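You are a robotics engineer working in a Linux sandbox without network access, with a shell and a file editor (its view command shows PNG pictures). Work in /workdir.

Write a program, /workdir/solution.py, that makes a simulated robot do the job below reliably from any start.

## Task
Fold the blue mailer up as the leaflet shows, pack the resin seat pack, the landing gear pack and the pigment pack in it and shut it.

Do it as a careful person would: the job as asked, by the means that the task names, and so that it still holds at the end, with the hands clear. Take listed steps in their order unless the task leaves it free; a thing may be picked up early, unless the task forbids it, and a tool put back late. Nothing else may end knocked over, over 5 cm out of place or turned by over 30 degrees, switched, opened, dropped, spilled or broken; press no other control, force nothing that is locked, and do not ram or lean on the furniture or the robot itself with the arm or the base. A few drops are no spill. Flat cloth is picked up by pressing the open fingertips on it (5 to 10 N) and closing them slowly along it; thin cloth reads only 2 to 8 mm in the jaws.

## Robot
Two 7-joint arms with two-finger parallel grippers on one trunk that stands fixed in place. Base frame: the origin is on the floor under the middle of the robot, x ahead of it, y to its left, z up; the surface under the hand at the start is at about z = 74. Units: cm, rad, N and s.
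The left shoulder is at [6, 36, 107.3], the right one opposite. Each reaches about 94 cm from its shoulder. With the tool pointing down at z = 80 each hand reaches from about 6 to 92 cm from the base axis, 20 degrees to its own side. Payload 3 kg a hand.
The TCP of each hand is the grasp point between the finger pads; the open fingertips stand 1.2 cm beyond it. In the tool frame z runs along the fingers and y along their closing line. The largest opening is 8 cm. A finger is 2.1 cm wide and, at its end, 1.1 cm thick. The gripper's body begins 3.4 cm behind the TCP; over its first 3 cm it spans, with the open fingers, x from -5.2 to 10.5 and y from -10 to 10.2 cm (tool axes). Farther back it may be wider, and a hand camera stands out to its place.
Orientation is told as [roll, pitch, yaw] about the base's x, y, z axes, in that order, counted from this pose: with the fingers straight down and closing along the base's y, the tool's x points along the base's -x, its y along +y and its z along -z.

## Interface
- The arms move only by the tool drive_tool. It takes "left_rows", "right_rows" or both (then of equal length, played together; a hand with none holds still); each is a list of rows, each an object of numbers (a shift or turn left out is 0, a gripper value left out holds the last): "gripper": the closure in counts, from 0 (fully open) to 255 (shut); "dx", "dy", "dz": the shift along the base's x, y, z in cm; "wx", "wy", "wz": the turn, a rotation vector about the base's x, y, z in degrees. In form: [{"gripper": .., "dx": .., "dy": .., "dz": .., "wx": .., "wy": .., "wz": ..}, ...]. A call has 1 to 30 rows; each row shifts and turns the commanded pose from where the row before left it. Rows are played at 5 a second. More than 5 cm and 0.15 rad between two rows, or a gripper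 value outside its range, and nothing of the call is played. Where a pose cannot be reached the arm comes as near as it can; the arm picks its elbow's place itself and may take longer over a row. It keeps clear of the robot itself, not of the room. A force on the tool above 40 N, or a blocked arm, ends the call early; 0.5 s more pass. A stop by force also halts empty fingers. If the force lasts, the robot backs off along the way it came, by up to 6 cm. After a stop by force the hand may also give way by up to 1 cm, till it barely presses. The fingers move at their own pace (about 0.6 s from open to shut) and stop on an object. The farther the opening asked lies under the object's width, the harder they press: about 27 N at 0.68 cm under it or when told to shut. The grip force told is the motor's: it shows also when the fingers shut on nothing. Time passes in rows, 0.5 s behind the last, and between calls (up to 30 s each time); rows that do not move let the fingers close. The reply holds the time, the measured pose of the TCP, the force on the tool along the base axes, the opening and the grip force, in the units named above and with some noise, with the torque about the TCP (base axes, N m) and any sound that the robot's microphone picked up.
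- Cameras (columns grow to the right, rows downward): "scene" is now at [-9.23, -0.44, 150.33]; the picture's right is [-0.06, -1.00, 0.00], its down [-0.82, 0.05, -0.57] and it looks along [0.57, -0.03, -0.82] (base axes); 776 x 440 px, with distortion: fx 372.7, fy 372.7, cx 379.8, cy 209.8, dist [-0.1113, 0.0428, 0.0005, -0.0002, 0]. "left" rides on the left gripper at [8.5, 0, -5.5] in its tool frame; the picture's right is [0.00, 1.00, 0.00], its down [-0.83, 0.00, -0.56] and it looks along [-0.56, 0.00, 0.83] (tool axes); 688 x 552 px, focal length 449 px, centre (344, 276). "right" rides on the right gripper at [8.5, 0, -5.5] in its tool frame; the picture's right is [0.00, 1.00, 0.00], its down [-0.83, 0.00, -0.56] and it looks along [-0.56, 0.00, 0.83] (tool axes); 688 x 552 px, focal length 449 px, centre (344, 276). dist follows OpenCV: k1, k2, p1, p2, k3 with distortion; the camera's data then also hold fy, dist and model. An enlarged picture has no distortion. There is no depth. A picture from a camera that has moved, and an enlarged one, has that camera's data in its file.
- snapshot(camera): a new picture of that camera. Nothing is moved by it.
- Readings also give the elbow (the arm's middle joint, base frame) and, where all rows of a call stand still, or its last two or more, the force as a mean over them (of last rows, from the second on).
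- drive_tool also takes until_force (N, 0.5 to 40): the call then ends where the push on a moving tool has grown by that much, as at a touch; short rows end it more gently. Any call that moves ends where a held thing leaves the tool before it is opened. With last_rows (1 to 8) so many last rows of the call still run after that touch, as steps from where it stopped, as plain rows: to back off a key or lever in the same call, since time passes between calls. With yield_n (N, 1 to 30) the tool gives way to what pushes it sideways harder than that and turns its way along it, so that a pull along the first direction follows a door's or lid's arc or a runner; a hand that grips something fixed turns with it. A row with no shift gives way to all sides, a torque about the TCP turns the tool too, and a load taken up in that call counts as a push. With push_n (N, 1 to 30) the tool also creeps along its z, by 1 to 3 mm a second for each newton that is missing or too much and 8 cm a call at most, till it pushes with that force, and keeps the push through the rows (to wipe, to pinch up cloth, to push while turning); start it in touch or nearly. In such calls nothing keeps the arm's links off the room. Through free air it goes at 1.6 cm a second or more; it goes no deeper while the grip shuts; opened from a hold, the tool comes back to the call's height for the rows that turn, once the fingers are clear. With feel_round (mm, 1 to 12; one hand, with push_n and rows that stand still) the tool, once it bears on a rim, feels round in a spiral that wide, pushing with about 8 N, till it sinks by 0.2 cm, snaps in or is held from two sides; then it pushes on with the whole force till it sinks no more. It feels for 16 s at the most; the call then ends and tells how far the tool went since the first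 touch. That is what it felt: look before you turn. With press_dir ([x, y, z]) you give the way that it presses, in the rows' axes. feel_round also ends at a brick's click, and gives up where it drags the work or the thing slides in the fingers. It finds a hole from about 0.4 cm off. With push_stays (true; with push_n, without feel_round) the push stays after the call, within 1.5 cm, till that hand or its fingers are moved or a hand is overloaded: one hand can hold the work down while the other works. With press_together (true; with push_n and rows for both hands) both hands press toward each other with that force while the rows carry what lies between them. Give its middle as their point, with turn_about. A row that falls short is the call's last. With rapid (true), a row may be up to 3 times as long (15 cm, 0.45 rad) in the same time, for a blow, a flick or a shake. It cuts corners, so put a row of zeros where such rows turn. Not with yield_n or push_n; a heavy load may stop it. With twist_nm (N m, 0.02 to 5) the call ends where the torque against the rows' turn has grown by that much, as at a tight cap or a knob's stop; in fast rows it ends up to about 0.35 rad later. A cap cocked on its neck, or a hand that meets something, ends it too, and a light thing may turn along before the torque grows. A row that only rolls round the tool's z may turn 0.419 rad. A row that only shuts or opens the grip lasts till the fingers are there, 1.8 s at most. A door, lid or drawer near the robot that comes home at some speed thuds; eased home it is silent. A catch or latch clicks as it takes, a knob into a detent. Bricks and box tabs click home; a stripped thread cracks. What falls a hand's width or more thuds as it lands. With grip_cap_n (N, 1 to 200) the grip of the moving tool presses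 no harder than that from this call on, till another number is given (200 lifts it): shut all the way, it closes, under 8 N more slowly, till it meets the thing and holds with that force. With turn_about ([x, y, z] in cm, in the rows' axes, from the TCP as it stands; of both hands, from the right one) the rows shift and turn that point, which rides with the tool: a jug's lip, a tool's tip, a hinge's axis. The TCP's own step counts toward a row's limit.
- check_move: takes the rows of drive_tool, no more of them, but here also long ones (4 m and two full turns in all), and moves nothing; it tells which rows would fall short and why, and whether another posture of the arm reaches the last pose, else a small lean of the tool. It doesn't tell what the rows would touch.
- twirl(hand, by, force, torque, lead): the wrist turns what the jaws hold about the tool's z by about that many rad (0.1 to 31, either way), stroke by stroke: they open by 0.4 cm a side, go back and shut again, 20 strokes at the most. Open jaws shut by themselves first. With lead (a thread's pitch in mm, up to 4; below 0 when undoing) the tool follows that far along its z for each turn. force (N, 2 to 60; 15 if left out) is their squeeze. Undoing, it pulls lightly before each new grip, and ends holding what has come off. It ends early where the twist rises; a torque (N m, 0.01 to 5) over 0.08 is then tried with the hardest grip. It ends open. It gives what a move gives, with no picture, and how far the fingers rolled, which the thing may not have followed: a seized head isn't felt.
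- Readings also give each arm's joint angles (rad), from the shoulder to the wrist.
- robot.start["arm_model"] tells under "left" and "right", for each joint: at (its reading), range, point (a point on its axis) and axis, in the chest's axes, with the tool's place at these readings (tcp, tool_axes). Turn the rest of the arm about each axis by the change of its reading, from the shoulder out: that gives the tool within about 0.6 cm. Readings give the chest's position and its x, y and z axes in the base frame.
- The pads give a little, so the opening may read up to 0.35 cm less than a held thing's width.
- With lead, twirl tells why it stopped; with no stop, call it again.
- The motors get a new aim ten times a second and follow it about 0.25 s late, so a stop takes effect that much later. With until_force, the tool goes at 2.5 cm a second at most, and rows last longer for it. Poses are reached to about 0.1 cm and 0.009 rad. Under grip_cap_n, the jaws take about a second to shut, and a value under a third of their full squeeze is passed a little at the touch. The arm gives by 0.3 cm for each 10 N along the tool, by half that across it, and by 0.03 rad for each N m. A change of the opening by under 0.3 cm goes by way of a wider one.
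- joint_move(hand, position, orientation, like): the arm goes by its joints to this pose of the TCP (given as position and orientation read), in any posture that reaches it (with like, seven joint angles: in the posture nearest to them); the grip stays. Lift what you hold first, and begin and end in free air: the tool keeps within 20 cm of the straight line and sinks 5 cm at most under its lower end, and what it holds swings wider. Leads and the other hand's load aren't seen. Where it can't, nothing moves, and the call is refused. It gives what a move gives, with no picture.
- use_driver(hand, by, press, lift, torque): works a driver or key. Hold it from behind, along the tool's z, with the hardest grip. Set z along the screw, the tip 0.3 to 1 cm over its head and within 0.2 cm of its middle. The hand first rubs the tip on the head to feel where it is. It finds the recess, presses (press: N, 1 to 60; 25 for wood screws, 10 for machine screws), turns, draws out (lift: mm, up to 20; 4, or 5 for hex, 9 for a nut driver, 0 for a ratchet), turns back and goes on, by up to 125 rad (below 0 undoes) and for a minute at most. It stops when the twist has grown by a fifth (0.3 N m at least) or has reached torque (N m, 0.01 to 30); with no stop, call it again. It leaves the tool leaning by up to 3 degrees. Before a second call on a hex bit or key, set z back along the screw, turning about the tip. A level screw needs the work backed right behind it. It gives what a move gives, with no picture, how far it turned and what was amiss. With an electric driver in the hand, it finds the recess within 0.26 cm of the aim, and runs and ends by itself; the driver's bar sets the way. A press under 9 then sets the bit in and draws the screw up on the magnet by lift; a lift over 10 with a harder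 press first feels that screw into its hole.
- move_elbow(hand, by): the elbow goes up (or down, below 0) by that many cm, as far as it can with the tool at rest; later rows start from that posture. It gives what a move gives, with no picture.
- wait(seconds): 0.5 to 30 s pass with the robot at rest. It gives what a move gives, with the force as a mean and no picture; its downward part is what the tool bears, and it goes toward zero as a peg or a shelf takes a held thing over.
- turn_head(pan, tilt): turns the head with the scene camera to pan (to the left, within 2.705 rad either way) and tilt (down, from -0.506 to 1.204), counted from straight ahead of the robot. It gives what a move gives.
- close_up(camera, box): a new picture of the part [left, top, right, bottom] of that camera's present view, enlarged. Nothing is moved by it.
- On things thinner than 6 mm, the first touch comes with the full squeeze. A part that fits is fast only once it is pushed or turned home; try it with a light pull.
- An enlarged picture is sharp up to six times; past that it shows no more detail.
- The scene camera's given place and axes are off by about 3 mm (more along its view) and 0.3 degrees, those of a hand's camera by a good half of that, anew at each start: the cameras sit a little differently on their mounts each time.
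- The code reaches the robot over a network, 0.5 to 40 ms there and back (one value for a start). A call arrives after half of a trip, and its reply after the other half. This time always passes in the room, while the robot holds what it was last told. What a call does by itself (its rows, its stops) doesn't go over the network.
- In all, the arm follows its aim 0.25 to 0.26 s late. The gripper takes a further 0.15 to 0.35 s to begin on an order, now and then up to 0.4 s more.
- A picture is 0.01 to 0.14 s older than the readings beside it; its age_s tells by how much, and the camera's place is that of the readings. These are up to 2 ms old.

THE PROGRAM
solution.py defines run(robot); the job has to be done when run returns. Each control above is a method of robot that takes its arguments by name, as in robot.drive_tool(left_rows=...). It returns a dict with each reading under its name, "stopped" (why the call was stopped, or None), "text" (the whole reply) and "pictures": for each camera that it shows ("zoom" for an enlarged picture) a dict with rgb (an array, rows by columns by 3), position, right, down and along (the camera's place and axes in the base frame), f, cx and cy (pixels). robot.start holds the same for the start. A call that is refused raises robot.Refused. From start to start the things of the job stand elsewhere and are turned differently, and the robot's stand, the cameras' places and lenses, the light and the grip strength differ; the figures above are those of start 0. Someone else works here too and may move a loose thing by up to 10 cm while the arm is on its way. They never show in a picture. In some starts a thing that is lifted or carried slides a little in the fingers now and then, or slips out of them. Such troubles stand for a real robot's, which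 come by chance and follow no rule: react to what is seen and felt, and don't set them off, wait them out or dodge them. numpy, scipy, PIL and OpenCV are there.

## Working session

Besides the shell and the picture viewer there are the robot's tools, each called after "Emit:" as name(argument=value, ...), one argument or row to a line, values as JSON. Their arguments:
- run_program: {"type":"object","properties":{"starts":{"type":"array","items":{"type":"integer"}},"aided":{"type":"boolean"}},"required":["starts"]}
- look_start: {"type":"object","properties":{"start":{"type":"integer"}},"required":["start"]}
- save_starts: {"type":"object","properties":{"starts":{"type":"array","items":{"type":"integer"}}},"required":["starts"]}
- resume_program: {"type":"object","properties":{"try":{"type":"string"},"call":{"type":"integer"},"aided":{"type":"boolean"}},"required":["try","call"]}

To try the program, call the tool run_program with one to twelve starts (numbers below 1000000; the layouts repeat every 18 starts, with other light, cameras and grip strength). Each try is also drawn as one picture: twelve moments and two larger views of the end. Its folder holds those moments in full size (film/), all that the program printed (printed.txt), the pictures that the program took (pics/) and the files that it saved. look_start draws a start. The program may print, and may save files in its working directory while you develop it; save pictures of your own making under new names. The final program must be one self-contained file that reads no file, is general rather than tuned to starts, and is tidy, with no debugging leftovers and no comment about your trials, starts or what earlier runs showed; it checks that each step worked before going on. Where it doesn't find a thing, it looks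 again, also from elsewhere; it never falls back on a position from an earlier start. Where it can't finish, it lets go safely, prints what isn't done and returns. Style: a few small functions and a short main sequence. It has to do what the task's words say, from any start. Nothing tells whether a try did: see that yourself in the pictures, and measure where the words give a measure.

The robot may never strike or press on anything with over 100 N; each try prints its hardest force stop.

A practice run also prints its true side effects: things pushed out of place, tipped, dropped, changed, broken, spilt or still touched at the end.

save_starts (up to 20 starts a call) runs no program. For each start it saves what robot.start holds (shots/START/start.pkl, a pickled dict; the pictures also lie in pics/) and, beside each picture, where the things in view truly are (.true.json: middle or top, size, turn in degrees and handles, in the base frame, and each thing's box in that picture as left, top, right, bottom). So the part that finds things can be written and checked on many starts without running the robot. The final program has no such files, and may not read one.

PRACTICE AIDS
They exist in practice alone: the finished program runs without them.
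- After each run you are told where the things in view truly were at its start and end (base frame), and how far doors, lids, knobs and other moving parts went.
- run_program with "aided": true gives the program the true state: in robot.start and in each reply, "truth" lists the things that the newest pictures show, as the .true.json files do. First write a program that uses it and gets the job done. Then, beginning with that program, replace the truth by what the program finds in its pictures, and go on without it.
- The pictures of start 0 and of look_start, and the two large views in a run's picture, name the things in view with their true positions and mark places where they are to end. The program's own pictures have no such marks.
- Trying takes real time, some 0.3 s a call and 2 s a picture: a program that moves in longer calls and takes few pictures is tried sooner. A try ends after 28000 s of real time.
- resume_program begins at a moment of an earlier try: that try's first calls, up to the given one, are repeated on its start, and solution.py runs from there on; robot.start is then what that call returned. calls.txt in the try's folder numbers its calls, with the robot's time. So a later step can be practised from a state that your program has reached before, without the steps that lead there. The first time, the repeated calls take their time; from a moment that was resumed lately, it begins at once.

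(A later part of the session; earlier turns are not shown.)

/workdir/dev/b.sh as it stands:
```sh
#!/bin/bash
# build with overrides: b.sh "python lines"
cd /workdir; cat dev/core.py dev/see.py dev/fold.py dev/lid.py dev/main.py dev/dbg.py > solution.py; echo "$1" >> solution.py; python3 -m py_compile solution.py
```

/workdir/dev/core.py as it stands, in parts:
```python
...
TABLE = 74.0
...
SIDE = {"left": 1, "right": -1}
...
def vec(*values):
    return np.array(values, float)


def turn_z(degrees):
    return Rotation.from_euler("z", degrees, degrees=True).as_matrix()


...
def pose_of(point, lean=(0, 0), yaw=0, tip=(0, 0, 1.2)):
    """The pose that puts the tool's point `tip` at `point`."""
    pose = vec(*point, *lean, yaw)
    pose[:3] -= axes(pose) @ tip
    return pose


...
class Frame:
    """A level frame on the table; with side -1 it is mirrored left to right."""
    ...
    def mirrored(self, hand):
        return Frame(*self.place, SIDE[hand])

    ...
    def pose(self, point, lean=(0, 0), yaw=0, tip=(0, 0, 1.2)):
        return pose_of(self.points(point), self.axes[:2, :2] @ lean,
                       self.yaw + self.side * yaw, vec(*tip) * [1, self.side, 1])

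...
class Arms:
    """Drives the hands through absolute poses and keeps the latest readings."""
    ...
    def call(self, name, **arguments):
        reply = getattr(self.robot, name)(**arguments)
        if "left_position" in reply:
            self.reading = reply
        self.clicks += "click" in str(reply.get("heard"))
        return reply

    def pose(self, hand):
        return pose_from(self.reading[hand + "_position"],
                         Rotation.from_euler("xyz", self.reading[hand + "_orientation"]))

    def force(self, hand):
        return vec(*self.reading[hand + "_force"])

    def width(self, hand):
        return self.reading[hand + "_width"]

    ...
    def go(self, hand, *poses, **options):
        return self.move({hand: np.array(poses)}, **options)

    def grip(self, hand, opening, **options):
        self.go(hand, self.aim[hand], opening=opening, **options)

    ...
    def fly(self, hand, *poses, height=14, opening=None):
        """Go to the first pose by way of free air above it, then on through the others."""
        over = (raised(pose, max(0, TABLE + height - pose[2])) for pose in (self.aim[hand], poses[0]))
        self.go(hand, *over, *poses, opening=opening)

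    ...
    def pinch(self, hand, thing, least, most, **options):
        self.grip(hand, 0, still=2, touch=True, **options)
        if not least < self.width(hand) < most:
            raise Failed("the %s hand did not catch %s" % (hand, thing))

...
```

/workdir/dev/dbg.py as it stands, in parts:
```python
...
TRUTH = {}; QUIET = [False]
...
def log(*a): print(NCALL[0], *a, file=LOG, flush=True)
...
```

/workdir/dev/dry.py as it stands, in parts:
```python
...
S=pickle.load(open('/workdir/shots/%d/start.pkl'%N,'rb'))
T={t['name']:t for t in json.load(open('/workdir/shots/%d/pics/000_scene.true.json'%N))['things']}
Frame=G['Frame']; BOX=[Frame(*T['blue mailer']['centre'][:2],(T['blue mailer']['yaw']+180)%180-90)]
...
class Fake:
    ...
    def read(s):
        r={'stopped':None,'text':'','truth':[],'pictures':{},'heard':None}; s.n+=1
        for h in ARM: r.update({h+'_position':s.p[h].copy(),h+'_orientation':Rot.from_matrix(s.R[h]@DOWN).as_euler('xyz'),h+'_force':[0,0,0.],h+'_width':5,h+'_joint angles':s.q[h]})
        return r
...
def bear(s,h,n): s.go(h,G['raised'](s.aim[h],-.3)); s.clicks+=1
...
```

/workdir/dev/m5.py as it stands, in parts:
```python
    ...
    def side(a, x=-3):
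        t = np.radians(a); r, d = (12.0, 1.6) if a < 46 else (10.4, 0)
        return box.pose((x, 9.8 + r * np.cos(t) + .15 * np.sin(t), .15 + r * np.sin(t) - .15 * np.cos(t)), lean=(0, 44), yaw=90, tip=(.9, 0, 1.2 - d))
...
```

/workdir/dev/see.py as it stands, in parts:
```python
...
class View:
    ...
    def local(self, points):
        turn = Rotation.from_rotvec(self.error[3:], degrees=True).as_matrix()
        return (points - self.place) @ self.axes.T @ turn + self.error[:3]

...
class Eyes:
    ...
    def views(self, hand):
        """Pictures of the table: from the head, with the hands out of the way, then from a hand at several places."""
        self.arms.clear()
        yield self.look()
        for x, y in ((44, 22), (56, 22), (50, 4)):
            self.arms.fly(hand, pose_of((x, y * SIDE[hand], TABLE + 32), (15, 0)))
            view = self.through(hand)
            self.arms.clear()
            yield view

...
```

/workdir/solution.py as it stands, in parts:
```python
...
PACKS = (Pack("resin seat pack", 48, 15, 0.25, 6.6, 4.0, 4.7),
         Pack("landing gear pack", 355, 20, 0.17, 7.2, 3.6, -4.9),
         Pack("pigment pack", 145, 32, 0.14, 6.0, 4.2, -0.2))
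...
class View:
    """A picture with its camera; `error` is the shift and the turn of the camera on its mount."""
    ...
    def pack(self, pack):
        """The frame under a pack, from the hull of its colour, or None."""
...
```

```bash
cd /workdir; sec(){ awk -v s="== runs/094_start$1" '/^==/{p=($0==s);next} p' /tmp/all.txt; }; for s in 2 3 4 5 6 9 12; do echo "-- $s"; sec $s | grep -A2 " pinch |" | grep -v "^--" | sed 's/\[[0-9.,]*\] -[0-9.]* 0//;s/B=.* F=[0-9]* //'; sec $s | grep "lid 87\|lid pressed\|front over\|held | B=4" | sed 's/Li=.*flap/flap/'; done; ls runs/094_start2/pics | sed -n '/^3[0-9][0-9].*png/p' | tr '\n' ' '
```

```text
-- 2
192 pinch | Li=111 Lt=69 |  FL [-1,3,4] FR [0,-1,10] w 0.91 0.28 e56
195 HEARD click
199 borne | Li=92 |  FL [-2,5,23] FR [2,0,9] w 0.96 0.28 e56
266 pinch | Li=96 Ri=111 Rt=69 |  FL [0,0,14] FR [0,0,3] w 0.27 0.88 e68
270 HEARD click
274 borne | Li=96 Ri=98 |  FL [2,0,12] FR [-3,-7,21] w 0.27 0.94 e68
80 held | B=46 | [50.6,21.1] -92.0 0 FL [-2,2,28] w 0.01 7.98 e52
86 front over | B=44 F=146 Lfe=-27 Rfe=-27 | [51.0,20.9] -89.0 0 FL [3,-2,26] FR [-3,4,11] w 0.01 7.97 Rsing e52
518 lid 87 | B=91 F=90 flap=97 lid=82 | [52.5,30.0] -99.0 0 FL [2,0,2] w 4.46 4.95 e60
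527 lid pressed | B=91 F=89 flap=88 lid=91 | [53.0,30.0] -99.0 0 FL [-2,2,10] w 4.27 4.95 e60
-- 3
192 pinch | Li=109 Lt=71 |  FL [-2,1,3] FR [0,2,12] w 0.88 0.28 e61
195 HEARD click
198 borne | Li=92 |  FL [-4,4,21] FR [-1,1,12] w 0.94 0.28 e61
265 pinch | Li=95 Ri=111 Rt=69 |  FL [0,-1,11] FR [0,1,3] w 0.26 0.87 e68
269 HEARD click
272 borne | Li=95 Ri=98 |  FL [1,-1,10] FR [-3,-7,19] w 0.26 0.94 e68
81 held | B=46 | [36.4,21.3] -91.0 0 FL [1,-3,28] w 0.00 7.99 e50
86 front over | B=45 F=147 Lfe=-28 Rfe=-28 | [36.6,21.2] -90.0 0 FL [4,-2,28] FR [-4,1,13] w 0.00 7.98 e50
462 lid 87 | B=91 F=89 flap=94 lid=85 | [47.5,29.7] -97.0 0 w 4.37 4.99 e60
469 lid pressed | B=91 F=89 flap=88 lid=91 | [47.6,29.7] -97.0 0 FL [-1,3,10] w 4.38 4.99 e60
-- 4
191 pinch | Li=108 Lt=72 Rfe=-8 |  FL [0,1,2] FR [0,1,11] w 0.89 0.26 e56
194 HEARD click
198 borne | Li=91 Rfe=-8 |  FL [-5,4,21] FR [0,0,10] w 0.95 0.26 e56
265 pinch | Li=94 Ri=111 Rt=69 |  FL [-1,0,16] FR [0,-2,2] w 0.25 0.86 e68
269 HEARD click
273 borne | Li=94 Ri=96 |  FL [0,1,15] FR [-4,-7,19] w 0.25 0.95 e68
83 held | B=46 | [55.7,21.2] -92.0 0 FL [-3,2,26] w 0.00 7.96 e51
89 front over | B=44 F=144 Lfe=-21 Rfe=-21 | [56.2,21.0] -89.0 0 FL [4,-2,23] FR [-4,1,11] w 0.00 7.96 Rsing e52
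469 lid 87 | B=91 F=90 flap=95 lid=84 | [57.5,30.3] -96.0 0 FL [0,-1,4] w 4.36 5.00 e58
476 lid pressed | B=91 F=89 flap=88 lid=91 | [57.5,30.3] -96.0 0 FL [-2,0,10] w 4.32 5.00 e59
-- 5
192 pinch | Li=111 Lt=69 Rfe=-9 |  FL [-1,4,3] FR [0,1,12] w 0.89 0.27 e56
195 HEARD click
199 borne | Li=95 Rfe=-9 |  FL [-5,3,21] FR [1,0,11] w 0.93 0.27 e56
266 pinch | Li=96 Ri=111 Rt=69 |  FL [1,-2,14] FR [0,0,2] w 0.30 0.88 e68
270 HEARD click
274 borne | Li=96 Ri=98 |  FL [1,-1,11] FR [-5,-5,20] w 0.30 0.92 e68
84 held | B=45 | [50.7,21.0] -91.0 0 FL [-2,2,29] w 0.00 8.00 e52
90 front over | B=44 F=145 Lfe=-24 Rfe=-24 | [51.2,20.7] -88.0 0 FL [4,-2,26] FR [-2,2,12] w 0.00 7.96 Rsing e52
467 lid 87 | B=91 F=89 flap=94 lid=85 | [52.5,29.5] -97.0 0 w 4.32 5.01 e59
474 lid pressed | B=91 F=89 flap=88 lid=91 | [52.6,29.5] -97.0 0 FL [-3,2,10] w 4.26 5.01 e59
-- 6
188 pinch | Li=109 Lt=71 Rfe=-8 |  FL [0,0,5] FR [0,1,8] w 0.90 0.22 e16
191 HEARD click
194 borne | Li=95 Rfe=-8 |  FL [-7,0,19] FR [0,1,7] w 0.93 0.22 e17
261 pinch | Li=96 Ri=112 Rt=68 |  FL [0,-1,12] FR [0,0,2] w 0.26 0.88 e68
265 HEARD click
268 borne | Li=96 Ri=94 |  FL [2,-1,9] FR [-4,-7,20] w 0.26 0.96 e68
82 held | B=46 | [45.6,20.6] -92.0 0 FL [-2,2,31] w 0.00 7.99 e52
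87 front over | B=45 F=144 Lfe=-20 Rfe=-20 | [45.9,20.4] -90.0 0 FL [2,-2,29] FR [-5,1,10] w 0.00 8.01 e52
458 lid 87 | B=91 F=90 flap=96 lid=83 | [47.4,30.0] -97.0 0 FL [-1,2,4] w 4.59 5.03 e60
465 lid pressed | B=91 F=89 flap=88 lid=91 | [47.4,30.0] -97.0 0 FL [-2,1,9] w 4.36 5.03 e60
-- 9
192 pinch | Li=109 Lt=71 |  FL [0,2,3] FR [1,0,10] w 0.85 0.31 e16
196 HEARD click
199 borne | Li=92 |  FL [-2,1,22] FR [2,1,10] w 0.95 0.31 e17
266 pinch | Li=94 Ri=111 Rt=69 |  FL [0,-1,12] FR [0,1,3] w 0.25 0.90 e68
270 HEARD click
273 borne | Li=94 Ri=93 |  FL [1,0,12] FR [-5,-8,23] w 0.25 0.97 e68
82 held | B=46 | [45.7,20.9] -91.0 0 FL [-1,2,26] w 0.01 8.01 e52
87 front over | B=44 F=142 Lfe=-15 Rfe=-15 | [46.2,20.7] -87.0 0 FL [5,-2,21] FR [-3,1,10] w 0.01 7.98 e52
466 lid 87 | B=91 F=89 flap=94 lid=85 | [47.7,30.2] -96.0 0 FL [0,1,4] w 4.37 5.00 e60
474 lid pressed | B=91 F=89 flap=88 lid=91 | [47.7,30.2] -96.0 0 FL [-1,0,10] w 4.35 5.00 e60
-- 12
192 pinch | Li=111 Lt=69 Rfe=-6 |  FL [0,2,6] FR [-1,1,10] w 0.85 0.25 e16
195 HEARD click
198 borne | Li=95 Rfe=-6 |  FL [-3,0,19] FR [0,0,9] w 0.94 0.25 e17
268 pinch | Li=98 Ri=107 Rt=73 |  FL [0,-1,12] FR [-1,-3,1] w 0.27 0.84 e68
274 HEARD click
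276 borne | Li=98 Ri=100 |  FL [0,1,10] FR [-4,-9,22] w 0.27 0.94 e68
82 held | B=46 | [40.8,21.3] -92.0 0 FL [-2,1,27] w 0.00 7.97 e51
87 front over | B=44 F=143 Lfe=-18 Rfe=-18 | [41.2,21.1] -90.0 0 FL [2,-3,26] FR [-4,1,11] w 0.00 7.97 e51
465 lid 87 | B=91 F=90 flap=99 lid=80 | [47.7,29.7] -98.0 0 FL [-4,0,12] w 4.67 4.96 e60
467 lid pressed | B=91 F=90 flap=98 lid=80 | [47.7,29.7] -98.0 0 FL [-3,0,11] w 4.66 4.96 e60
495 lid 87 | B=91 F=90 flap=95 lid=84 | [47.7,29.8] -98.0 0 FL [1,0,2] w 4.43 6.42 e61
501 lid pressed | B=91 F=89 flap=88 lid=92 | [47.8,29.8] -98.0 0 FL [-2,0,9] w 4.35 6.42 e61
302_scene.png 305_scene.png 306_right.png 307_left.png 312_zoom.png 318_scene.png 321_zoom.png 323_right.png 326_zoom.png 328_right.png 332_right.png 336_right.png 340_scene.png 343_zoom.png 345_right.png 348_zoom.png 350_right.png 354_right.png 358_right.png 361_scene.png 364_zoom.png 366_right.png 369_zoom.png 371_right.png 375_right.png 379_right.png 383_right.png 385_right.png 389_scene.png 391_scene.png 393_scene.png 396_scene.png 398_right.png 
```

```bash
cd /workdir; python3 - <<'E'
from PIL import Image
d='runs/094_start2/pics/'
ims=[Image.open(d+f).convert('RGB') for f in ('326_zoom.png','328_right.png','332_right.png','336_right.png')]
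print([i.size for i in ims])
W=Image.new('RGB',(1380,370+ims[0].size[1]*1380//ims[0].size[0]))
z=ims[0].resize((1380,ims[0].size[1]*1380//ims[0].size[0])); W.paste(z,(0,0))
for k in range(3): W.paste(ims[k+1].resize((460,370)),(460*k,z.size[1]))
W.save('pics/s.png')
E
```

```text
[(776, 443), (688, 552), (688, 552), (688, 552)]
```

View /workdir/pics/s.png

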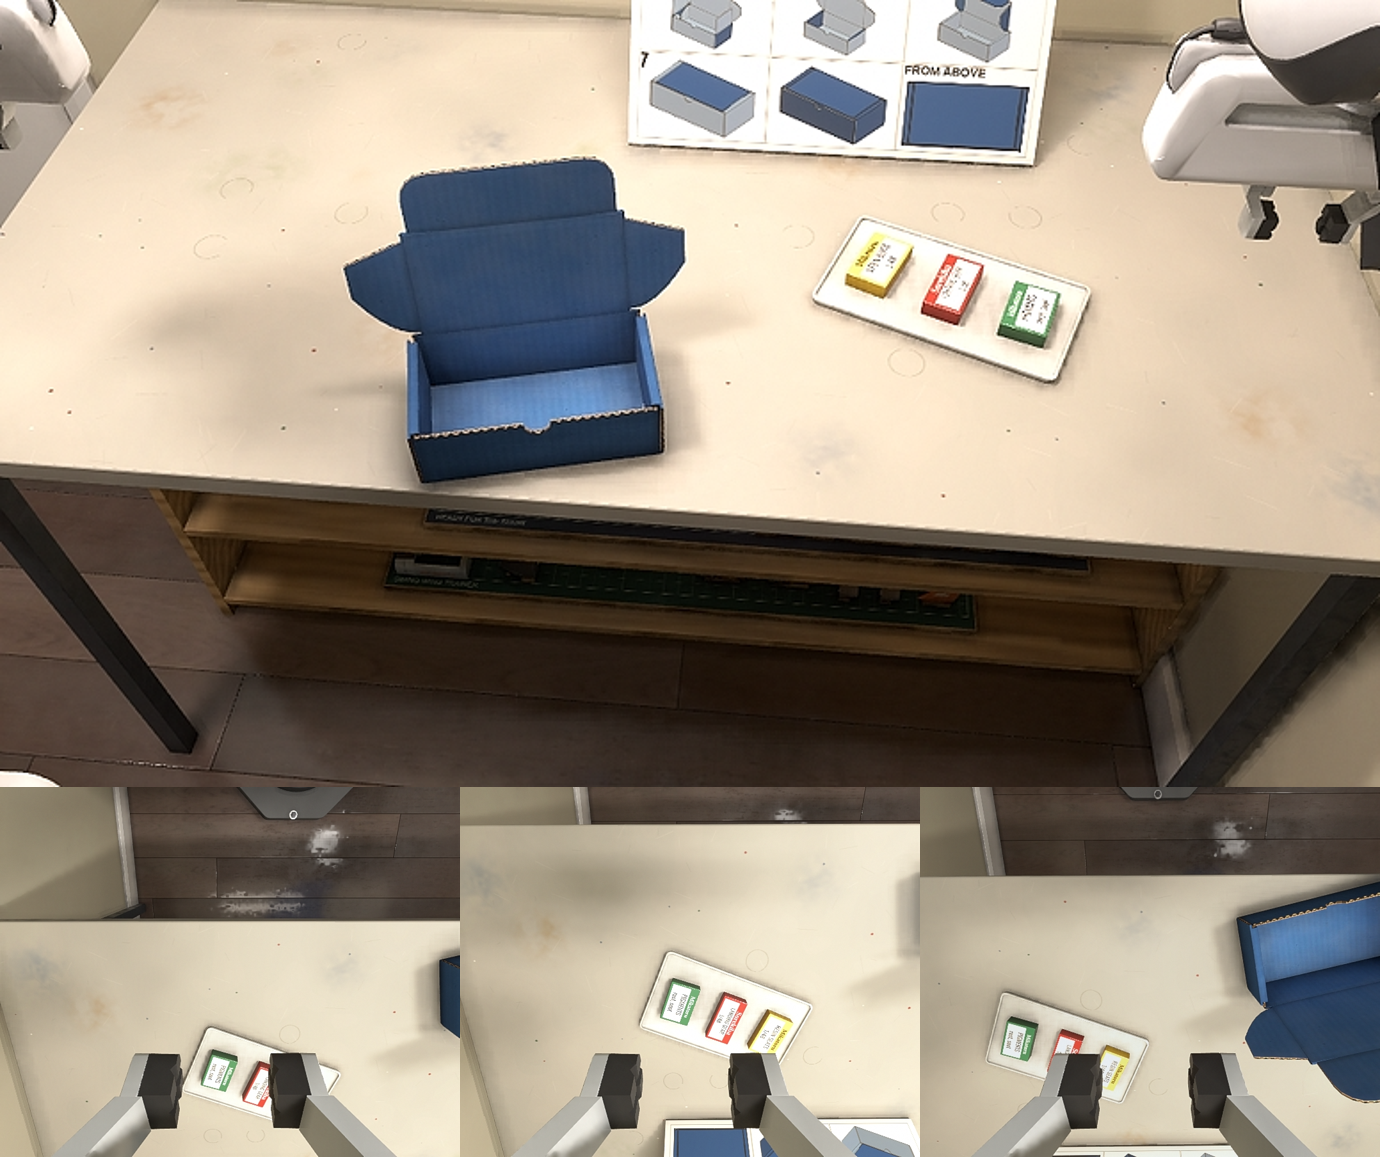

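```bash
cd /workdir; cat runs/094_start2/pics/326_zoom.json; cat > /tmp/a.py <<'E'
import sys,os,json,glob; os.chdir('/tmp')
import numpy as np; from PIL import Image
G={}; exec(open('/workdir/solution.py').read(),G); globals().update({k:v for k,v in G.items() if not k.startswith('__')})
def load(f):
    j=json.load(open(f[:-4]+'.json')); j['rgb']=np.array(Image.open(f).convert('RGB')); return j
v=View(load('/workdir/runs/094_start2/pics/326_zoom.png'))
h,s,val=cv2.split(cv2.cvtColor(v.rgb,cv2.COLOR_RGB2HSV))
np.set_printoptions(linewidth=250)
print(h[128:170:3,472:516:3].round().astype(int)); print((s[128:170:3,472:516:3]*100).round().astype(int))
print([v.pack(p) and v.pack(p).place for p in PACKS])
E
python3 /tmp/a.py; ls shots | tr '\n' ' '
```

```text
{"position": [-8.69, 0.61, 151.06], "right": [0.0778, -0.997, 0.0001], "down": [-0.7601, -0.0594, -0.6471], "along": [0.6451, 0.0503, -0.7624], "f": 661.8, "cx": 388.3, "cy": 223.0, "age_s": 0.051}[[ 40  21 216 217 217 218 217 214 214 214 214 212 207 207 171]
 [ 40 350 215 213 217 217 170  85 121 202 214 215 215 214 214]
 [ 31 213 200 213 217 205  77  74  85 184 176 189 208 213 216]
 [231 202 201 209 207  86  62  68 191 217 215 206 172 122 211]
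 [212 190 205 204  94  67  58 142 225 218 218 218 204  70 209]
 [200 201 204 161  71  57  81 215 224 217 218 215  83  46 210]
 [200 202 191  77  56  65 202 216 218 218 222 141  55  34 207]
 [204 202  93  67  62 147 217 218 217 216 203  67  39 336 209]
 [206 163  75  73  92 215 218 217 218 215  85  45  30 252 211]
 [206  55  50  64  86 187 213 217 217 158  52  34 353 219 210]
 [208  49  44  44  46  52  72 131 179  69  37  12 234 234 211]
 [212 200  48  43  44  45  45  47  56  42  27 245 209 214 210]
 [216 210 205 197  82  44  44  44  43  34 355 212 203 209 209]
 [218 214 209 207 208 206 192  82  43  23 232 210 205 206 207]]
[[ 1  1  4  9 17 18 18 16 16 14 11  9  9  4  0]
 [ 0  1 10 14 18 18  8 19  8 12 16 16 15 12  9]
 [ 1  7  7 16 18 13 28 34 19  8  8  9 14 16 17]
 [ 1  5 10 14 13 17 44 30  6 16 17 13  8  7 15]
 [ 9  6 12 12 12 37 48  7  8 16 18 19 12 26 13]
 [ 4 11 12  7 31 45 18  8 10 17 18 17 16 43 12]
 [ 9 10  8 21 52 29 10 11 18 16 11  7 41 17  5]
 [11 11 13 37 42  7 10 14 18 15 11 27 41  2  5]
 [13  7 29 34 14 13 14 18 18 17 15 51 12  2  7]
 [13 15 54 34 15  8 15 18 18  7 39 23  3  4  7]
 [13 24 68 70 65 50 22  7  8 25 41  5  3  3  7]
 [15  9 20 57 66 68 68 65 40 51 11  1  5  5  7]
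 [18 14  8  4  5 38 62 67 63 26  2  5  8  7  7]
 [18 16 13 11  8  6  5  7 29  2  3  8 11 10  9]]
[None, array([ 70.31, -17.38, -21.73]), array([ 68.05, -24.15, -19.18])]
0 1 10 11 12 13 14 15 16 17 2 3 4 5 6 7 8 9 
```

```bash
cd /workdir; cat > /tmp/pk.py <<'E'
import sys,os,json,glob,re; os.chdir('/tmp')
import numpy as np; from PIL import Image
from multiprocessing import Pool
SRC=open('/workdir/solution.py').read()
for a in sys.argv[1:]:
    a,b=a.split('=>'); assert a in SRC,a; SRC=SRC.replace(a,b)
G={}; exec(SRC,G); globals().update({k:v for k,v in G.items() if not k.startswith('__')})
def load(f,g=(1,1,1)):
    j=json.load(open(f[:-4]+'.json')); j['rgb']=np.clip(np.array(Image.open(f).convert('RGB'))*np.array(g),0,255); return j
jobs=[];seen=set()
for d in sorted(glob.glob('/workdir/runs/09*')+glob.glob('/workdir/runs/08[3-9]*')+glob.glob('/workdir/runs/1*'),reverse=True):
    n=int(d.split('start')[1]); z=sorted(glob.glob(d+'/pics/*_zoom.png'))
    if n in seen or len(z)<4 or n>17: continue
    seen.add(n)
    T={t['name']:t for t in json.load(open('/workdir/shots/%d/pics/000_scene.true.json'%n))['things']}
    for g in ((1,1,1),(1.2,1.2,1.2),(.6,.6,.6),(1.1,1,.88),(.9,1,1.1)): jobs.append((n,z[3],g,T))
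def one(j):
    n,f,g,T=j; v=View(load(f,g)); o=[]
    for p in PACKS:
        r=v.pack(p); t=T[p.name]
        o.append('  --  ' if r is None else '%3.1f/%2d'%(np.linalg.norm(r.place[:2]-t['centre'][:2]),abs((r.yaw-t['yaw']+90)%180-90)))
    return ' '.join(o)
cv2.setNumThreads(1)
with Pool(4) as P: R=P.map(one,jobs)
for k in range(0,len(jobs),5): print('%2d'%jobs[k][0],' | '.join(R[k:k+5]))
E
nproc; python3 /tmp/pk.py; echo; python3 /tmp/pk.py '"resin seat pack", 48, 15, 0.25=>"resin seat pack", 58, 24, 0.22'
```

```text
2
 9 0.7/ 0 0.6/ 0 0.6/ 2 | 0.7/ 1 0.6/ 0 0.6/ 2 | 0.7/ 0 0.6/ 0 0.6/ 2 | 0.7/ 0 0.6/ 0 0.6/ 2 | 0.7/ 0 0.6/ 0 0.6/ 2
 6 1.4/ 0 1.4/ 0 1.4/ 3 | 1.4/ 0 1.4/ 1 1.4/ 3 | 1.4/ 0 1.4/ 0 1.4/ 3 | 1.4/ 0 1.4/ 0 1.4/ 3 | 1.4/ 0 1.4/ 0 1.4/ 3
 5 0.9/ 0 1.0/ 0 0.8/ 3 | 0.9/ 0 1.0/ 0 0.8/ 3 | 0.9/ 0 1.0/ 0 0.8/ 3 | 0.9/ 0 1.0/ 0 0.8/ 3 | 0.9/ 0 1.0/ 0 0.8/ 3
 4 0.5/ 0 0.5/ 0 0.2/ 0 | 60.8/88 0.5/ 0 0.2/ 1 | 0.5/ 0 0.5/ 0 0.2/ 0 |   --   0.5/ 0 0.2/ 0 | 0.5/ 0 0.5/ 0 0.2/ 0
 3 0.8/ 0 0.8/ 0 1.0/ 3 | 0.8/ 0 0.7/ 0 1.0/ 3 | 0.8/ 0 0.8/ 0 1.0/ 3 | 0.8/ 0 0.8/ 0 1.0/ 3 | 0.8/ 0 0.8/ 0 1.0/ 3
 2   --   0.7/ 0 0.9/ 0 | 0.8/ 2 0.8/ 0 1.3/ 2 |   --   0.7/ 0 0.9/ 0 |   --   0.8/ 0 1.0/ 0 |   --   0.7/ 0 0.9/ 0
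12 0.8/ 1 0.8/ 1 0.7/ 7 | 0.9/ 3 0.8/ 1 0.7/ 8 | 0.8/ 1 0.8/ 1 0.7/ 7 | 0.8/ 1 0.8/ 1 0.7/ 7 | 0.8/ 1 0.8/ 1 0.7/ 7
10 0.5/ 1 0.5/ 0 0.6/ 2 | 0.5/ 1 0.5/ 1 0.6/ 2 | 0.5/ 1 0.5/ 0 0.6/ 2 | 0.5/ 1 0.5/ 0 0.6/ 2 | 0.5/ 1 0.5/ 0 0.6/ 2
 7 0.4/ 0 0.4/ 0 0.4/ 5 | 0.4/ 0 0.4/ 0 0.4/ 5 | 0.4/ 0 0.4/ 0 0.4/ 5 | 0.4/ 0 0.4/ 0 0.4/ 5 | 0.4/ 0 0.4/ 0 0.4/ 5
14 0.1/ 1 0.0/ 0 0.2/ 0 | 0.1/ 1 0.0/ 0 0.2/ 0 | 0.1/ 1 0.0/ 0 0.2/ 0 | 0.1/ 1 0.0/ 0 0.2/ 0 | 0.1/ 1 0.0/ 0 0.2/ 0
 1 0.3/ 1 0.3/ 0 0.6/ 4 | 0.3/ 1 0.3/ 0 0.6/ 4 | 0.3/ 1 0.3/ 0 0.6/ 4 | 0.3/ 1 0.3/ 0 0.6/ 4 | 0.3/ 1 0.3/ 0 0.6/ 4
 0 0.6/ 0 0.6/ 0 0.4/ 0 |   --   0.6/ 0 0.4/ 0 | 0.6/ 0 0.6/ 0 0.4/ 0 |   --   0.6/ 0 0.4/ 0 | 0.6/ 0 0.6/ 0 0.4/ 0
13 0.3/ 0 0.2/ 0 0.1/ 0 | 0.3/ 0 0.2/ 0 0.1/ 0 | 0.3/ 0 0.2/ 0 0.1/ 0 | 0.3/ 0 0.2/ 0 0.1/ 0 | 0.3/ 0 0.2/ 0 0.1/ 0
 8 0.7/ 0 0.6/ 0 0.9/ 4 | 0.7/ 0 0.6/ 0 0.9/ 4 | 0.7/ 0 0.6/ 0 0.9/ 4 | 0.7/ 0 0.6/ 0 0.9/ 4 | 0.7/ 0 0.6/ 0 0.9/ 4

 9 0.7/ 0 0.6/ 0 0.6/ 2 | 0.7/ 0 0.6/ 0 0.6/ 2 | 0.7/ 0 0.6/ 0 0.6/ 2 | 0.7/ 0 0.6/ 0 0.6/ 2 | 0.7/ 0 0.6/ 0 0.6/ 2
 6 1.5/ 0 1.4/ 0 1.4/ 3 | 1.4/ 0 1.4/ 1 1.4/ 3 | 1.5/ 0 1.4/ 0 1.4/ 3 | 1.4/ 0 1.4/ 0 1.4/ 3 | 1.5/ 0 1.4/ 0 1.4/ 3
 5 0.9/ 0 1.0/ 0 0.8/ 3 | 0.9/ 0 1.0/ 0 0.8/ 3 | 0.9/ 0 1.0/ 0 0.8/ 3 | 0.9/ 0 1.0/ 0 0.8/ 3 | 0.9/ 0 1.0/ 0 0.8/ 3
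 4 0.5/ 0 0.5/ 0 0.2/ 0 | 0.5/ 0 0.5/ 0 0.2/ 1 | 0.5/ 0 0.5/ 0 0.2/ 0 | 0.5/ 0 0.5/ 0 0.2/ 0 | 0.5/ 0 0.5/ 0 0.2/ 0
 3 0.8/ 0 0.8/ 0 1.0/ 3 | 0.8/ 0 0.7/ 0 1.0/ 3 | 0.8/ 0 0.8/ 0 1.0/ 3 | 0.8/ 0 0.8/ 0 1.0/ 3 | 0.8/ 0 0.8/ 0 1.0/ 3
 2 0.8/ 2 0.7/ 0 0.9/ 0 | 0.8/ 1 0.8/ 0 1.3/ 2 | 0.8/ 2 0.7/ 0 0.9/ 0 | 0.8/ 2 0.8/ 0 1.0/ 0 | 0.8/ 2 0.7/ 0 0.9/ 0
12 0.8/ 1 0.8/ 1 0.7/ 7 | 0.8/ 1 0.8/ 1 0.7/ 8 | 0.8/ 1 0.8/ 1 0.7/ 7 | 0.8/ 1 0.8/ 1 0.7/ 7 | 0.8/ 1 0.8/ 1 0.7/ 7
10 0.5/ 0 0.5/ 0 0.6/ 2 | 0.5/ 0 0.5/ 1 0.6/ 2 | 0.5/ 0 0.5/ 0 0.6/ 2 | 0.5/ 0 0.5/ 0 0.6/ 2 | 0.5/ 0 0.5/ 0 0.6/ 2
 7 0.5/ 0 0.4/ 0 0.4/ 5 | 0.5/ 0 0.4/ 0 0.4/ 5 | 0.5/ 0 0.4/ 0 0.4/ 5 | 0.5/ 0 0.4/ 0 0.4/ 5 | 0.5/ 0 0.4/ 0 0.4/ 5
14 0.1/ 0 0.0/ 0 0.2/ 0 | 0.1/ 0 0.0/ 0 0.2/ 0 | 0.1/ 0 0.0/ 0 0.2/ 0 | 0.1/ 0 0.0/ 0 0.2/ 0 | 0.1/ 0 0.0/ 0 0.2/ 0
 1 0.3/ 0 0.3/ 0 0.6/ 4 | 0.3/ 0 0.3/ 0 0.6/ 4 | 0.3/ 0 0.3/ 0 0.6/ 4 | 0.3/ 0 0.3/ 0 0.6/ 4 | 0.3/ 0 0.3/ 0 0.6/ 4
 0 0.6/ 0 0.6/ 0 0.4/ 0 | 0.6/ 0 0.6/ 0 0.4/ 0 | 0.6/ 0 0.6/ 0 0.4/ 0 | 0.6/ 0 0.6/ 0 0.4/ 0 | 0.6/ 0 0.6/ 0 0.4/ 0
13 0.3/ 0 0.2/ 0 0.1/ 0 | 0.3/ 0 0.2/ 0 0.1/ 0 | 0.3/ 0 0.2/ 0 0.1/ 0 | 0.3/ 0 0.2/ 0 0.1/ 0 | 0.3/ 0 0.2/ 0 0.1/ 0
 8 0.6/ 0 0.6/ 0 0.9/ 4 | 0.6/ 0 0.6/ 0 0.9/ 4 | 0.6/ 0 0.6/ 0 0.9/ 4 | 0.6/ 0 0.6/ 0 0.9/ 4 | 0.6/ 0 0.6/ 0 0.9/ 4
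```

```bash
cd /workdir; sed -i 's/"resin seat pack", 48, 15, 0.25/"resin seat pack", 58, 24, 0.24/' dev/core.py; python3 - <<'E'
def sub(f,a,b):
    s=open(f).read(); assert s.count(a)==1,(f,a,s.count(a)); open(f,'w').write(s.replace(a,b))
sub('dev/see.py','''((44, 22), (56, 22), (50, 4)):
            self.arms.fly(hand, pose_of((x, y * SIDE[hand], TABLE + 32), (15, 0)))''','''((42, 22), (56, 22), (46, 4)):
            self.arms.fly(hand, pose_of((x, y * SIDE[hand], TABLE + 32), (5, 0)), opening=8)''')
E
dev/b.sh ""; cat > /tmp/pk2.py <<'E'
import sys,os,json,glob,re; os.chdir('/tmp')
import numpy as np; from PIL import Image
from multiprocessing import Pool
G={}; exec(open('/workdir/solution.py').read(),G); globals().update({k:v for k,v in G.items() if not k.startswith('__')})
def load(f,g=(1,1,1)):
    j=json.load(open(f[:-4]+'.json')); j['rgb']=np.clip(np.array(Image.open(f).convert('RGB'))*np.array(g),0,255); return j
jobs=[]
for d in sorted(glob.glob('/workdir/runs/094*')):
    n=int(d.split('start')[1]); T={t['name']:t for t in json.load(open('/workdir/shots/%d/pics/000_scene.true.json'%n))['things']}
    for f in sorted(glob.glob(d+'/pics/*_right.json')):
        j=json.load(open(f)); p=np.array(j['position'])
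        for k in PACKS:
            t=T[k.name]; c=np.array(t['centre'])
            a=np.array(j['along']); tip=p+a*(p[2]-c[2])/-a[2]
            if p[2]<92 and p[2]>82 and np.linalg.norm((tip-c)[:2])<4.5 and j['along'][2]<-.8: jobs.append((n,f[:-5]+'.png',k,t,p[2]))
def one(j):
    n,f,k,t,z=j; o=[]
    for g in ((1,1,1),(1.25,1.25,1.25),(.55,.55,.55),(1.1,1,.88)):
        r=View(load(f,g)).pack(k)
        o.append('     --    ' if r is None else '%4.1f,%4.1f/%d'%(*(r.place[:2]-t['centre'][:2])@turn_z(t['yaw'])[:2,:2],abs((r.yaw-t['yaw']+90)%180-90)))
    return '%2d %s %d '%(n,k.name[:3],z)+' | '.join(o)
cv2.setNumThreads(1)
G['Pack'].__module__='__main__'
print('\n'.join(map(one,jobs)))
E
python3 /tmp/pk2.py
```

```text
12 res 89  0.1,-0.2/0 |  0.0,-0.2/0 |  0.1,-0.2/0 |  0.1,-0.2/0
12 res 84  0.1,-0.3/0 |  0.1,-0.2/0 |  0.1,-0.3/0 |  0.1,-0.2/0
12 lan 89 -0.0,-0.1/0 |  0.0,-0.1/0 | -0.0,-0.1/0 | -0.0,-0.1/0
12 lan 84  0.0,-0.2/0 |  0.0,-0.2/0 |  0.0,-0.2/0 |  0.0,-0.2/0
12 pig 89  0.0,-0.2/0 | -0.0,-0.2/0 |  0.0,-0.2/0 |  0.0,-0.2/0
12 pig 84 -0.0,-0.2/1 | -0.1,-0.2/2 | -0.0,-0.2/1 | -0.0,-0.2/1
 2 res 89  0.1,-0.2/0 |  0.0,-0.2/0 |  0.1,-0.2/0 |  0.1,-0.2/0
 2 res 84  0.1,-0.1/0 |  0.0,-0.1/0 |  0.1,-0.1/0 |  0.1,-0.1/0
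 2 lan 89  0.1,-0.1/0 |  0.1,-0.1/0 |  0.1,-0.1/0 |  0.1,-0.1/0
 2 lan 84  0.1,-0.1/0 |  0.0,-0.1/0 |  0.1,-0.1/0 |  0.1,-0.1/0
 2 pig 89  0.3,-0.2/1 |  0.3,-0.3/0 |  0.3,-0.2/1 |  0.3,-0.2/1
 2 pig 84  0.2,-0.2/1 |  0.2,-0.2/0 |  0.2,-0.2/1 |  0.2,-0.2/1
 3 res 89 -0.0,-0.1/0 | -0.0,-0.1/0 | -0.0,-0.1/0 | -0.0,-0.1/0
 3 res 84 -0.1,-0.1/0 | -0.1,-0.1/0 | -0.1,-0.1/0 | -0.1,-0.1/0
 3 lan 89 -0.1,-0.1/0 | -0.1,-0.1/0 | -0.1,-0.1/0 | -0.1,-0.1/0
 3 lan 84 -0.1,-0.1/0 | -0.1,-0.1/0 | -0.1,-0.1/0 | -0.1,-0.1/0
 3 pig 89  0.5,-0.0/0 |  0.5,-0.0/0 |  0.5,-0.0/0 |  0.5,-0.0/0
 3 pig 84  0.3,-0.0/0 |      --     |  0.3,-0.0/0 |  0.3,-0.0/0
 4 res 89  0.2,-0.0/0 |  0.2,-0.0/0 |  0.2,-0.0/0 |  0.2,-0.0/0
 4 res 84  0.1, 0.0/0 |  0.1, 0.0/0 |  0.1, 0.0/0 |  0.1, 0.0/0
 4 lan 89  0.2, 0.1/0 |  0.1, 0.1/0 |  0.2, 0.1/0 |  0.1, 0.1/0
 4 lan 84  0.1, 0.1/0 |  0.1, 0.1/0 |  0.1, 0.1/0 |  0.1, 0.1/0
 4 pig 89  0.6, 0.1/0 |  0.9, 0.1/0 |  0.6, 0.1/0 |  0.8, 0.1/0
 4 pig 84  0.6, 5.6/5 |      --     |  0.6, 5.6/5 |  0.7, 5.7/6
 4 lan 89      --     |      --     |      --     |      --    
 4 lan 84      --     |      --     |      --     |      --    
 5 res 89  0.2, 0.0/0 |  0.2, 0.0/0 |  0.2, 0.0/0 |  0.2, 0.0/0
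 5 res 84  0.2, 0.1/0 |  0.2, 0.1/0 |  0.2, 0.1/0 |  0.2, 0.1/0
 5 lan 89  0.2, 0.0/0 |  0.2, 0.0/0 |  0.2, 0.0/0 |  0.2, 0.0/0
 5 lan 84  0.2, 0.1/0 |  0.2, 0.1/0 |  0.2, 0.1/0 |  0.2, 0.1/0
 5 pig 89  0.6, 0.0/0 |  0.6, 0.0/0 |  0.6, 0.0/0 |  0.6, 0.0/0
 5 pig 84  0.4, 0.1/0 |  0.4, 0.1/0 |  0.4, 0.1/0 |  0.4, 0.1/0
 6 res 89 -0.2,-0.0/0 | -0.2,-0.0/0 | -0.2,-0.0/0 | -0.2,-0.0/0
 6 res 84 -0.2,-0.0/0 | -0.1,-0.0/0 | -0.2,-0.0/0 | -0.2,-0.0/0
 6 lan 89 -0.2,-0.0/0 | -0.2,-0.0/0 | -0.2,-0.0/0 | -0.2,-0.0/0
 6 lan 84 -0.2,-0.0/0 | -0.2,-0.0/0 | -0.2,-0.0/0 | -0.2,-0.0/0
 6 pig 89 -0.2,-0.0/0 | -0.2,-0.0/0 | -0.2,-0.0/0 | -0.2,-0.0/0
 6 pig 84 -0.2, 0.0/0 | -0.2, 0.0/0 | -0.2, 0.0/0 | -0.2, 0.0/0
 9 res 89  0.0, 0.1/0 |  0.0, 0.1/0 |  0.0, 0.1/0 |  0.0, 0.1/0
 9 res 84 -0.0, 0.1/0 | -0.0, 0.1/0 | -0.0, 0.1/0 | -0.0, 0.1/0
 9 lan 89  0.0, 0.0/0 |  0.0, 0.0/0 |  0.0, 0.0/0 |  0.0, 0.0/0
 9 lan 84  0.0, 0.0/0 |  0.0, 0.0/0 |  0.0, 0.0/0 |  0.0, 0.0/0
 9 pig 89 -0.0, 0.1/0 | -0.0, 0.1/0 | -0.0, 0.1/0 | -0.0, 0.1/0
 9 pig 84 -0.0, 0.0/0 | -0.0, 0.0/0 | -0.0, 0.0/0 | -0.0, 0.0/0
```

```bash
cd /workdir; sed -n '186,209p' runs/094_start10/calls.txt | tr '\n' ';'; grep "STEP form the left" runs/094_start10/log.txt; cat > dev/x1.py <<'E'
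def tab(arms, hand, tag):
    for c in ('scene', hand): arms.call('snapshot', camera=c)
    a = [TRUTH.get('blue mailer %s %s' % (hand, n), {}).get('now', np.nan) for n in ('outer wall', 'wall top', 'inner wall')]
    s = np.radians(np.cumsum(a)); L = vec(5.85, .7, 5.75)
    m = TRUTH['blue mailer']; b = Frame(*m['centre'][:2], m['yaw'] + 90).mirrored(hand)
    log(tag, a, 'tab y %.2f z %.2f' % (9.8 + L @ np.cos(s), .15 + L @ np.sin(s)), 'tcp', b.local(arms.pose(hand)[:3]), 'F', (arms.force(hand) @ b.axes).round(), 'w %.2f' % arms.width(hand), 'g %.0f' % arms.reading[hand + '_gripper_force'])
def run(robot):
    arms = Arms(robot); hand = 'left'; side = Frame(52.52, 33.99, 11.9).mirrored(hand)
    tab(arms, hand, 'start')
    arms.go(hand, side.pose((-0.9, 9.4, 1.9)), step=0.15, opening=(4.4, 1), touch=True, grip_cap_n=200); tab(arms, hand, 'closed')
    arms.pinch(hand, "the side wall", 0.6, 1.3); tab(arms, hand, 'pinch')
    arms.grip(hand, 0, still=3, touch=True, grip_cap_n=7); tab(arms, hand, 'soft')
    arms.bear(hand, 10); tab(arms, hand, 'b10')
    arms.bear(hand, 22); tab(arms, hand, 'b22')
    if arms.clicks: return
    arms.bear(hand, 9); tab(arms, hand, 'b9')
    arms.grip(hand, 1.8, still=3, touch=True); tab(arms, hand, 'open')
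    for w in (1.4, 1.1, 0.8):
        arms.grip(hand, w, still=3, touch=True); tab(arms, hand, 'w%.1f' % w)
    arms.bear(hand, 22); tab(arms, hand, 'b22')
E
dev/b.sh "$(cat dev/x1.py)"
```

```text
186 355.5 s snapshot;187 355.5 s snapshot;188 355.6 s snapshot;189 356.3 s drive_tool;190 357.8 s drive_tool;191 361.9 s drive_tool;192 362.0 s snapshot;193 363.5 s drive_tool;194 364.6 s drive_tool;195 364.6 s snapshot;196 366.0 s drive_tool;197 367.1 s drive_tool;198 368.4 s drive_tool;199 369.6 s drive_tool;200 369.6 s snapshot;201 370.7 s drive_tool;202 372.0 s drive_tool;203 372.1 s snapshot;204 374.0 s drive_tool;205 375.6 s drive_tool;206 375.6 s snapshot;207 375.6 s snapshot;208 375.6 s snapshot;209 375.7 s snapshot;151 STEP form the left side [[-0.038, 0.063, -0.011, -0.032, 0.178, -0.041], [52.52, 33.97, 11.89], 44.5, [209, 112, 550, 307]]
```

Emit:
resume_program(
  try="094_start10",
  call=192,
  aided=true,
)

```text
start 10: the program ran to its end; ended at 374 s after 24 calls; force stops 0; side effects: mailer front is still touched; mailer right front ear is still touched; mailer left side is still touched; mailer left roll is still touched; mailer left inner is still touched; picture: runs/095_start10/film.png
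truly, at the start (base frame, cm): blue mailer middle [53.7, 10.1, 74.1], turned -76.0 degrees; resin seat pack middle [72.4, -33.8, 75.2], turned -159.0 degrees; blue mailer inside top [54.1, 10.2, 74.3], turned -76.0 degrees; landing gear pack middle [69.5, -27.3, 75.2], turned -156.0 degrees; pigment pack middle [66.5, -20.7, 75.2], turned -153.0 degrees; blue mailer left back ear middle [58.6, 23.4, 74.1], turned to 0.0 degrees (shut 90.0, open 0.0); blue mailer back wall middle [61.5, 12.0, 74.1], turned to -0.0 degrees (shut 90.0, open 0.0); blue mailer left lid wing middle [66.6, 24.4, 74.1], turned to 0.0 degrees (shut 90.0, open 0.0); blue mailer lid middle [69.2, 13.9, 74.1], turned to -0.0 degrees (shut 90.0, open 0.0); blue mailer left outer wall middle [50.7, 22.5, 74.1], turned to -0.0 degrees (shut 90.0, open 0.0); blue mailer left wall top middle [49.9, 25.7, 74.1], turned to -0.0 degrees (shut 90.0, open 0.0); blue mailer left inner wall middle [49.2, 28.7, 74.1], turned to 0.0 degrees (shut 90.0, open 0.0); blue mailer tuck flap middle [76.5, 15.7, 74.1], turned to -0.0 degrees (shut 90.0, open 0.0); blue mailer left front ear middle [43.2, 19.7, 74.1], turned to -0.0 degrees (shut 90.0, open 0.0); blue mailer front wall middle [45.9, 8.2, 74.1], turned to -0.0 degrees (shut 90.0, open 0.0); blue mailer right back ear middle [64.2, 0.6, 74.1], turned to 0.0 degrees (shut 90.0, open 0.0)
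truly, at the end (base frame, cm): blue mailer middle [52.8, 34.0, 74.2], turned -78.0 degrees; blue mailer inside top [53.2, 34.1, 74.3], turned -78.0 degrees; blue mailer left outer wall middle [50.8, 43.6, 77.1], turned to 90.3 degrees (shut 90.0, open 0.0); blue mailer left inner wall middle [50.9, 43.0, 77.2], turned to 93.1 degrees (shut 90.0, open 0.0); blue mailer left wall top middle [50.9, 43.3, 80.0], turned to 87.4 degrees (shut 90.0, open 0.0); blue mailer left back ear middle [54.0, 44.0, 77.1], turned to 89.8 degrees (shut 90.0, open 0.0); blue mailer right front ear middle [49.8, 21.4, 76.9], turned to -8.7 degrees (shut 90.0, open 0.0); blue mailer front wall middle [47.7, 33.0, 77.0], turned to 89.4 degrees (shut 90.0, open 0.0); blue mailer right outer wall middle [55.4, 21.6, 74.2], turned to 0.9 degrees (shut 90.0, open 0.0); blue mailer left lid wing middle [56.6, 45.9, 84.9], turned to 0.1 degrees (shut 90.0, open 0.0); blue mailer back wall middle [58.1, 35.2, 77.1], turned to 84.0 degrees (shut 90.0, open 0.0); blue mailer right inner wall middle [56.7, 15.3, 74.5], turned to 1.2 degrees (shut 90.0, open 0.0); blue mailer lid middle [58.8, 35.3, 84.9], turned to 1.0 degrees (shut 90.0, open 0.0); blue mailer tuck flap middle [59.4, 35.5, 92.4], turned to 1.4 degrees (shut 90.0, open 0.0)
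truly, parts that move: blue mailer left back ear turns from 90 (shut) to 0 (open) degrees: 0 at the start, -25.2 to 172 on the way, 89.8 at the end; blue mailer back wall turns from 90 (shut) to 0 (open) degrees: -0 at the start, -0.2 to 146.7 on the way, 84 at the end; blue mailer left lid wing turns from 90 (shut) to 0 (open) degrees: 0 at the start, -4.3 to 0.1 on the way, 0.1 at the end; blue mailer lid turns from 90 (shut) to 0 (open) degrees: -0 at the start, -0 to 8.5 on the way, 1 at the end; blue mailer left outer wall turns from 90 (shut) to 0 (open) degrees: -0 at the start, -0.1 to 90.4 on the way, 90.3 at the end; blue mailer left wall top turns from 90 (shut) to 0 (open) degrees: -0 at the start, -0 to 90.7 on the way, 87.4 at the end; blue mailer left inner wall turns from 90 (shut) to 0 (open) degrees: 0 at the start, 0 to 104.4 on the way, 93.1 at the end; blue mailer tuck flap turns from 90 (shut) to 0 (open) degrees: -0 at the start, -0 to 8.5 on the way, 1.4 at the end
```

```bash
cd /workdir; cat $(ls -d runs/* | tail -1)/log.txt
```

```text
2 start [90.0, 90.7, 56.6] tab y 5.99 z 1.15 tcp [-1.19  8.49  3.07] F [-0. -1.  0.] w 4.40 g 1
3 stopped in row 5 (left hand): the held thing left the tool; the commanded pose is now the  [-0.6  0.3 -0.2] [ 1.3 -0.2  0.8]
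7 closed [89.7, 76.5, 102.6] tab y 9.03 z 0.42 tcp [-1.09  9.22  3.08] F [-1.  0.  0.] w 2.52 g 0
10 pinch [90.1, 77.0, 103.3] tab y 9.15 z 0.41 tcp [-1.14  9.51  3.07] F [-0.  3.  1.] w 0.87 g 44
13 soft [90.3, 77.0, 103.3] tab y 9.15 z 0.40 tcp [-1.13  9.51  3.07] F [1. 3. 0.] w 0.96 g 10
16 HEARD click
18 b10 [90.4, 79.6, 100.7] tab y 9.14 z 0.37 tcp [-1.12  9.5   3.03] F [-2.  4. 11.] w 0.96 g 10
24 b22 [90.3, 87.4, 93.1] tab y 9.15 z 0.28 tcp [-1.07  9.55  2.6 ] F [-2.  6. 20.] w 0.97 g 8
```

```bash
cd /workdir; sed -i 's/side.pose((-0.9, 9.4, 1.9))/side.pose((-0.9, 9.4 + OFF, 1.9))/' dev/x1.py; dev/b.sh "$(cat dev/x1.py)
OFF=-0.3"
```

```text
(no output)
```

Emit:
resume_program(
  try="094_start10",
  call=192,
  aided=true,
)

```text
start 10: the program ran to its end; ended at 384 s after 42 calls; force stops 0; side effects: mailer front is still touched; mailer right front ear is still touched; mailer left side is still touched; mailer left inner is still touched; picture: runs/096_start10/film.png
truly, at the start (base frame, cm): blue mailer middle [53.7, 10.1, 74.1], turned -76.0 degrees; resin seat pack middle [72.4, -33.8, 75.2], turned -159.0 degrees; blue mailer inside top [54.1, 10.2, 74.3], turned -76.0 degrees; landing gear pack middle [69.5, -27.3, 75.2], turned -156.0 degrees; pigment pack middle [66.5, -20.7, 75.2], turned -153.0 degrees; blue mailer left back ear middle [58.6, 23.4, 74.1], turned to 0.0 degrees (shut 90.0, open 0.0); blue mailer back wall middle [61.5, 12.0, 74.1], turned to -0.0 degrees (shut 90.0, open 0.0); blue mailer left lid wing middle [66.6, 24.4, 74.1], turned to 0.0 degrees (shut 90.0, open 0.0); blue mailer lid middle [69.2, 13.9, 74.1], turned to -0.0 degrees (shut 90.0, open 0.0); blue mailer left outer wall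 middle [50.7, 22.5, 74.1], turned to -0.0 degrees (shut 90.0, open 0.0); blue mailer left wall top middle [49.9, 25.7, 74.1], turned to -0.0 degrees (shut 90.0, open 0.0); blue mailer left inner wall middle [49.2, 28.7, 74.1], turned to 0.0 degrees (shut 90.0, open 0.0); blue mailer tuck flap middle [76.5, 15.7, 74.1], turned to -0.0 degrees (shut 90.0, open 0.0); blue mailer left front ear middle [43.2, 19.7, 74.1], turned to -0.0 degrees (shut 90.0, open 0.0); blue mailer front wall middle [45.9, 8.2, 74.1], turned to -0.0 degrees (shut 90.0, open 0.0); blue mailer right back ear middle [64.2, 0.6, 74.1], turned to 0.0 degrees (shut 90.0, open 0.0)
truly, at the end (base frame, cm): blue mailer middle [52.9, 33.9, 74.1], turned -78.0 degrees; blue mailer inside top [53.3, 34.0, 74.3], turned -78.0 degrees; blue mailer left outer wall middle [50.9, 43.5, 77.1], turned to 90.4 degrees (shut 90.0, open 0.0); blue mailer left inner wall middle [51.0, 42.9, 77.3], turned to 109.6 degrees (shut 90.0, open 0.0); blue mailer left front ear middle [48.1, 42.6, 76.9], turned to 90.0 degrees (shut 90.0, open 0.0); blue mailer left wall top middle [51.0, 43.2, 80.1], turned to 70.5 degrees (shut 90.0, open 0.0); blue mailer left back ear middle [54.1, 43.9, 77.1], turned to 90.0 degrees (shut 90.0, open 0.0); blue mailer right front ear middle [49.8, 21.3, 76.9], turned to -8.6 degrees (shut 90.0, open 0.0); blue mailer front wall middle [47.8, 32.9, 77.0], turned to 89.6 degrees (shut 90.0, open 0.0); blue mailer right outer wall middle [55.4, 21.4, 74.2], turned to 0.9 degrees (shut 90.0, open 0.0); blue mailer left lid wing middle [56.7, 45.7, 84.9], turned to 0.1 degrees (shut 90.0, open 0.0); blue mailer back wall middle [58.2, 35.0, 77.1], turned to 84.2 degrees (shut 90.0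, open 0.0); blue mailer right inner wall middle [56.7, 15.2, 74.4], turned to 1.2 degrees (shut 90.0, open 0.0); blue mailer lid middle [58.9, 35.2, 84.9], turned to 0.9 degrees (shut 90.0, open 0.0); blue mailer tuck flap middle [59.5, 35.3, 92.4], turned to 1.4 degrees (shut 90.0, open 0.0)
truly, parts that move: blue mailer left back ear turns from 90 (shut) to 0 (open) degrees: 0 at the start, 0 to 93.5 on the way, 90 at the end; blue mailer back wall turns from 90 (shut) to 0 (open) degrees: -0 at the start, -0 to 84.3 on the way, 84.2 at the end; blue mailer left lid wing turns from 90 (shut) to 0 (open) degrees: 0 at the start, 0 to 0.1 on the way, 0.1 at the end; blue mailer lid turns from 90 (shut) to 0 (open) degrees: -0 at the start, -0 to 1 on the way, 0.9 at the end; blue mailer left outer wall turns from 90 (shut) to 0 (open) degrees: -0 at the start, -0 to 90.5 on the way, 90.4 at the end; blue mailer left wall top turns from 90 (shut) to 0 (open) degrees: -0 at the start, -0 to 90.7 on the way, 70.5 at the end; blue mailer left inner wall turns from 90 (shut) to 0 (open) degrees: 0 at the start, 0 to 111.7 on the way, 109.6 at the end; blue mailer tuck flap turns from 90 (shut) to 0 (open) degrees: -0 at the start, -0 to 1.4 on the way, 1.4 at the end
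```

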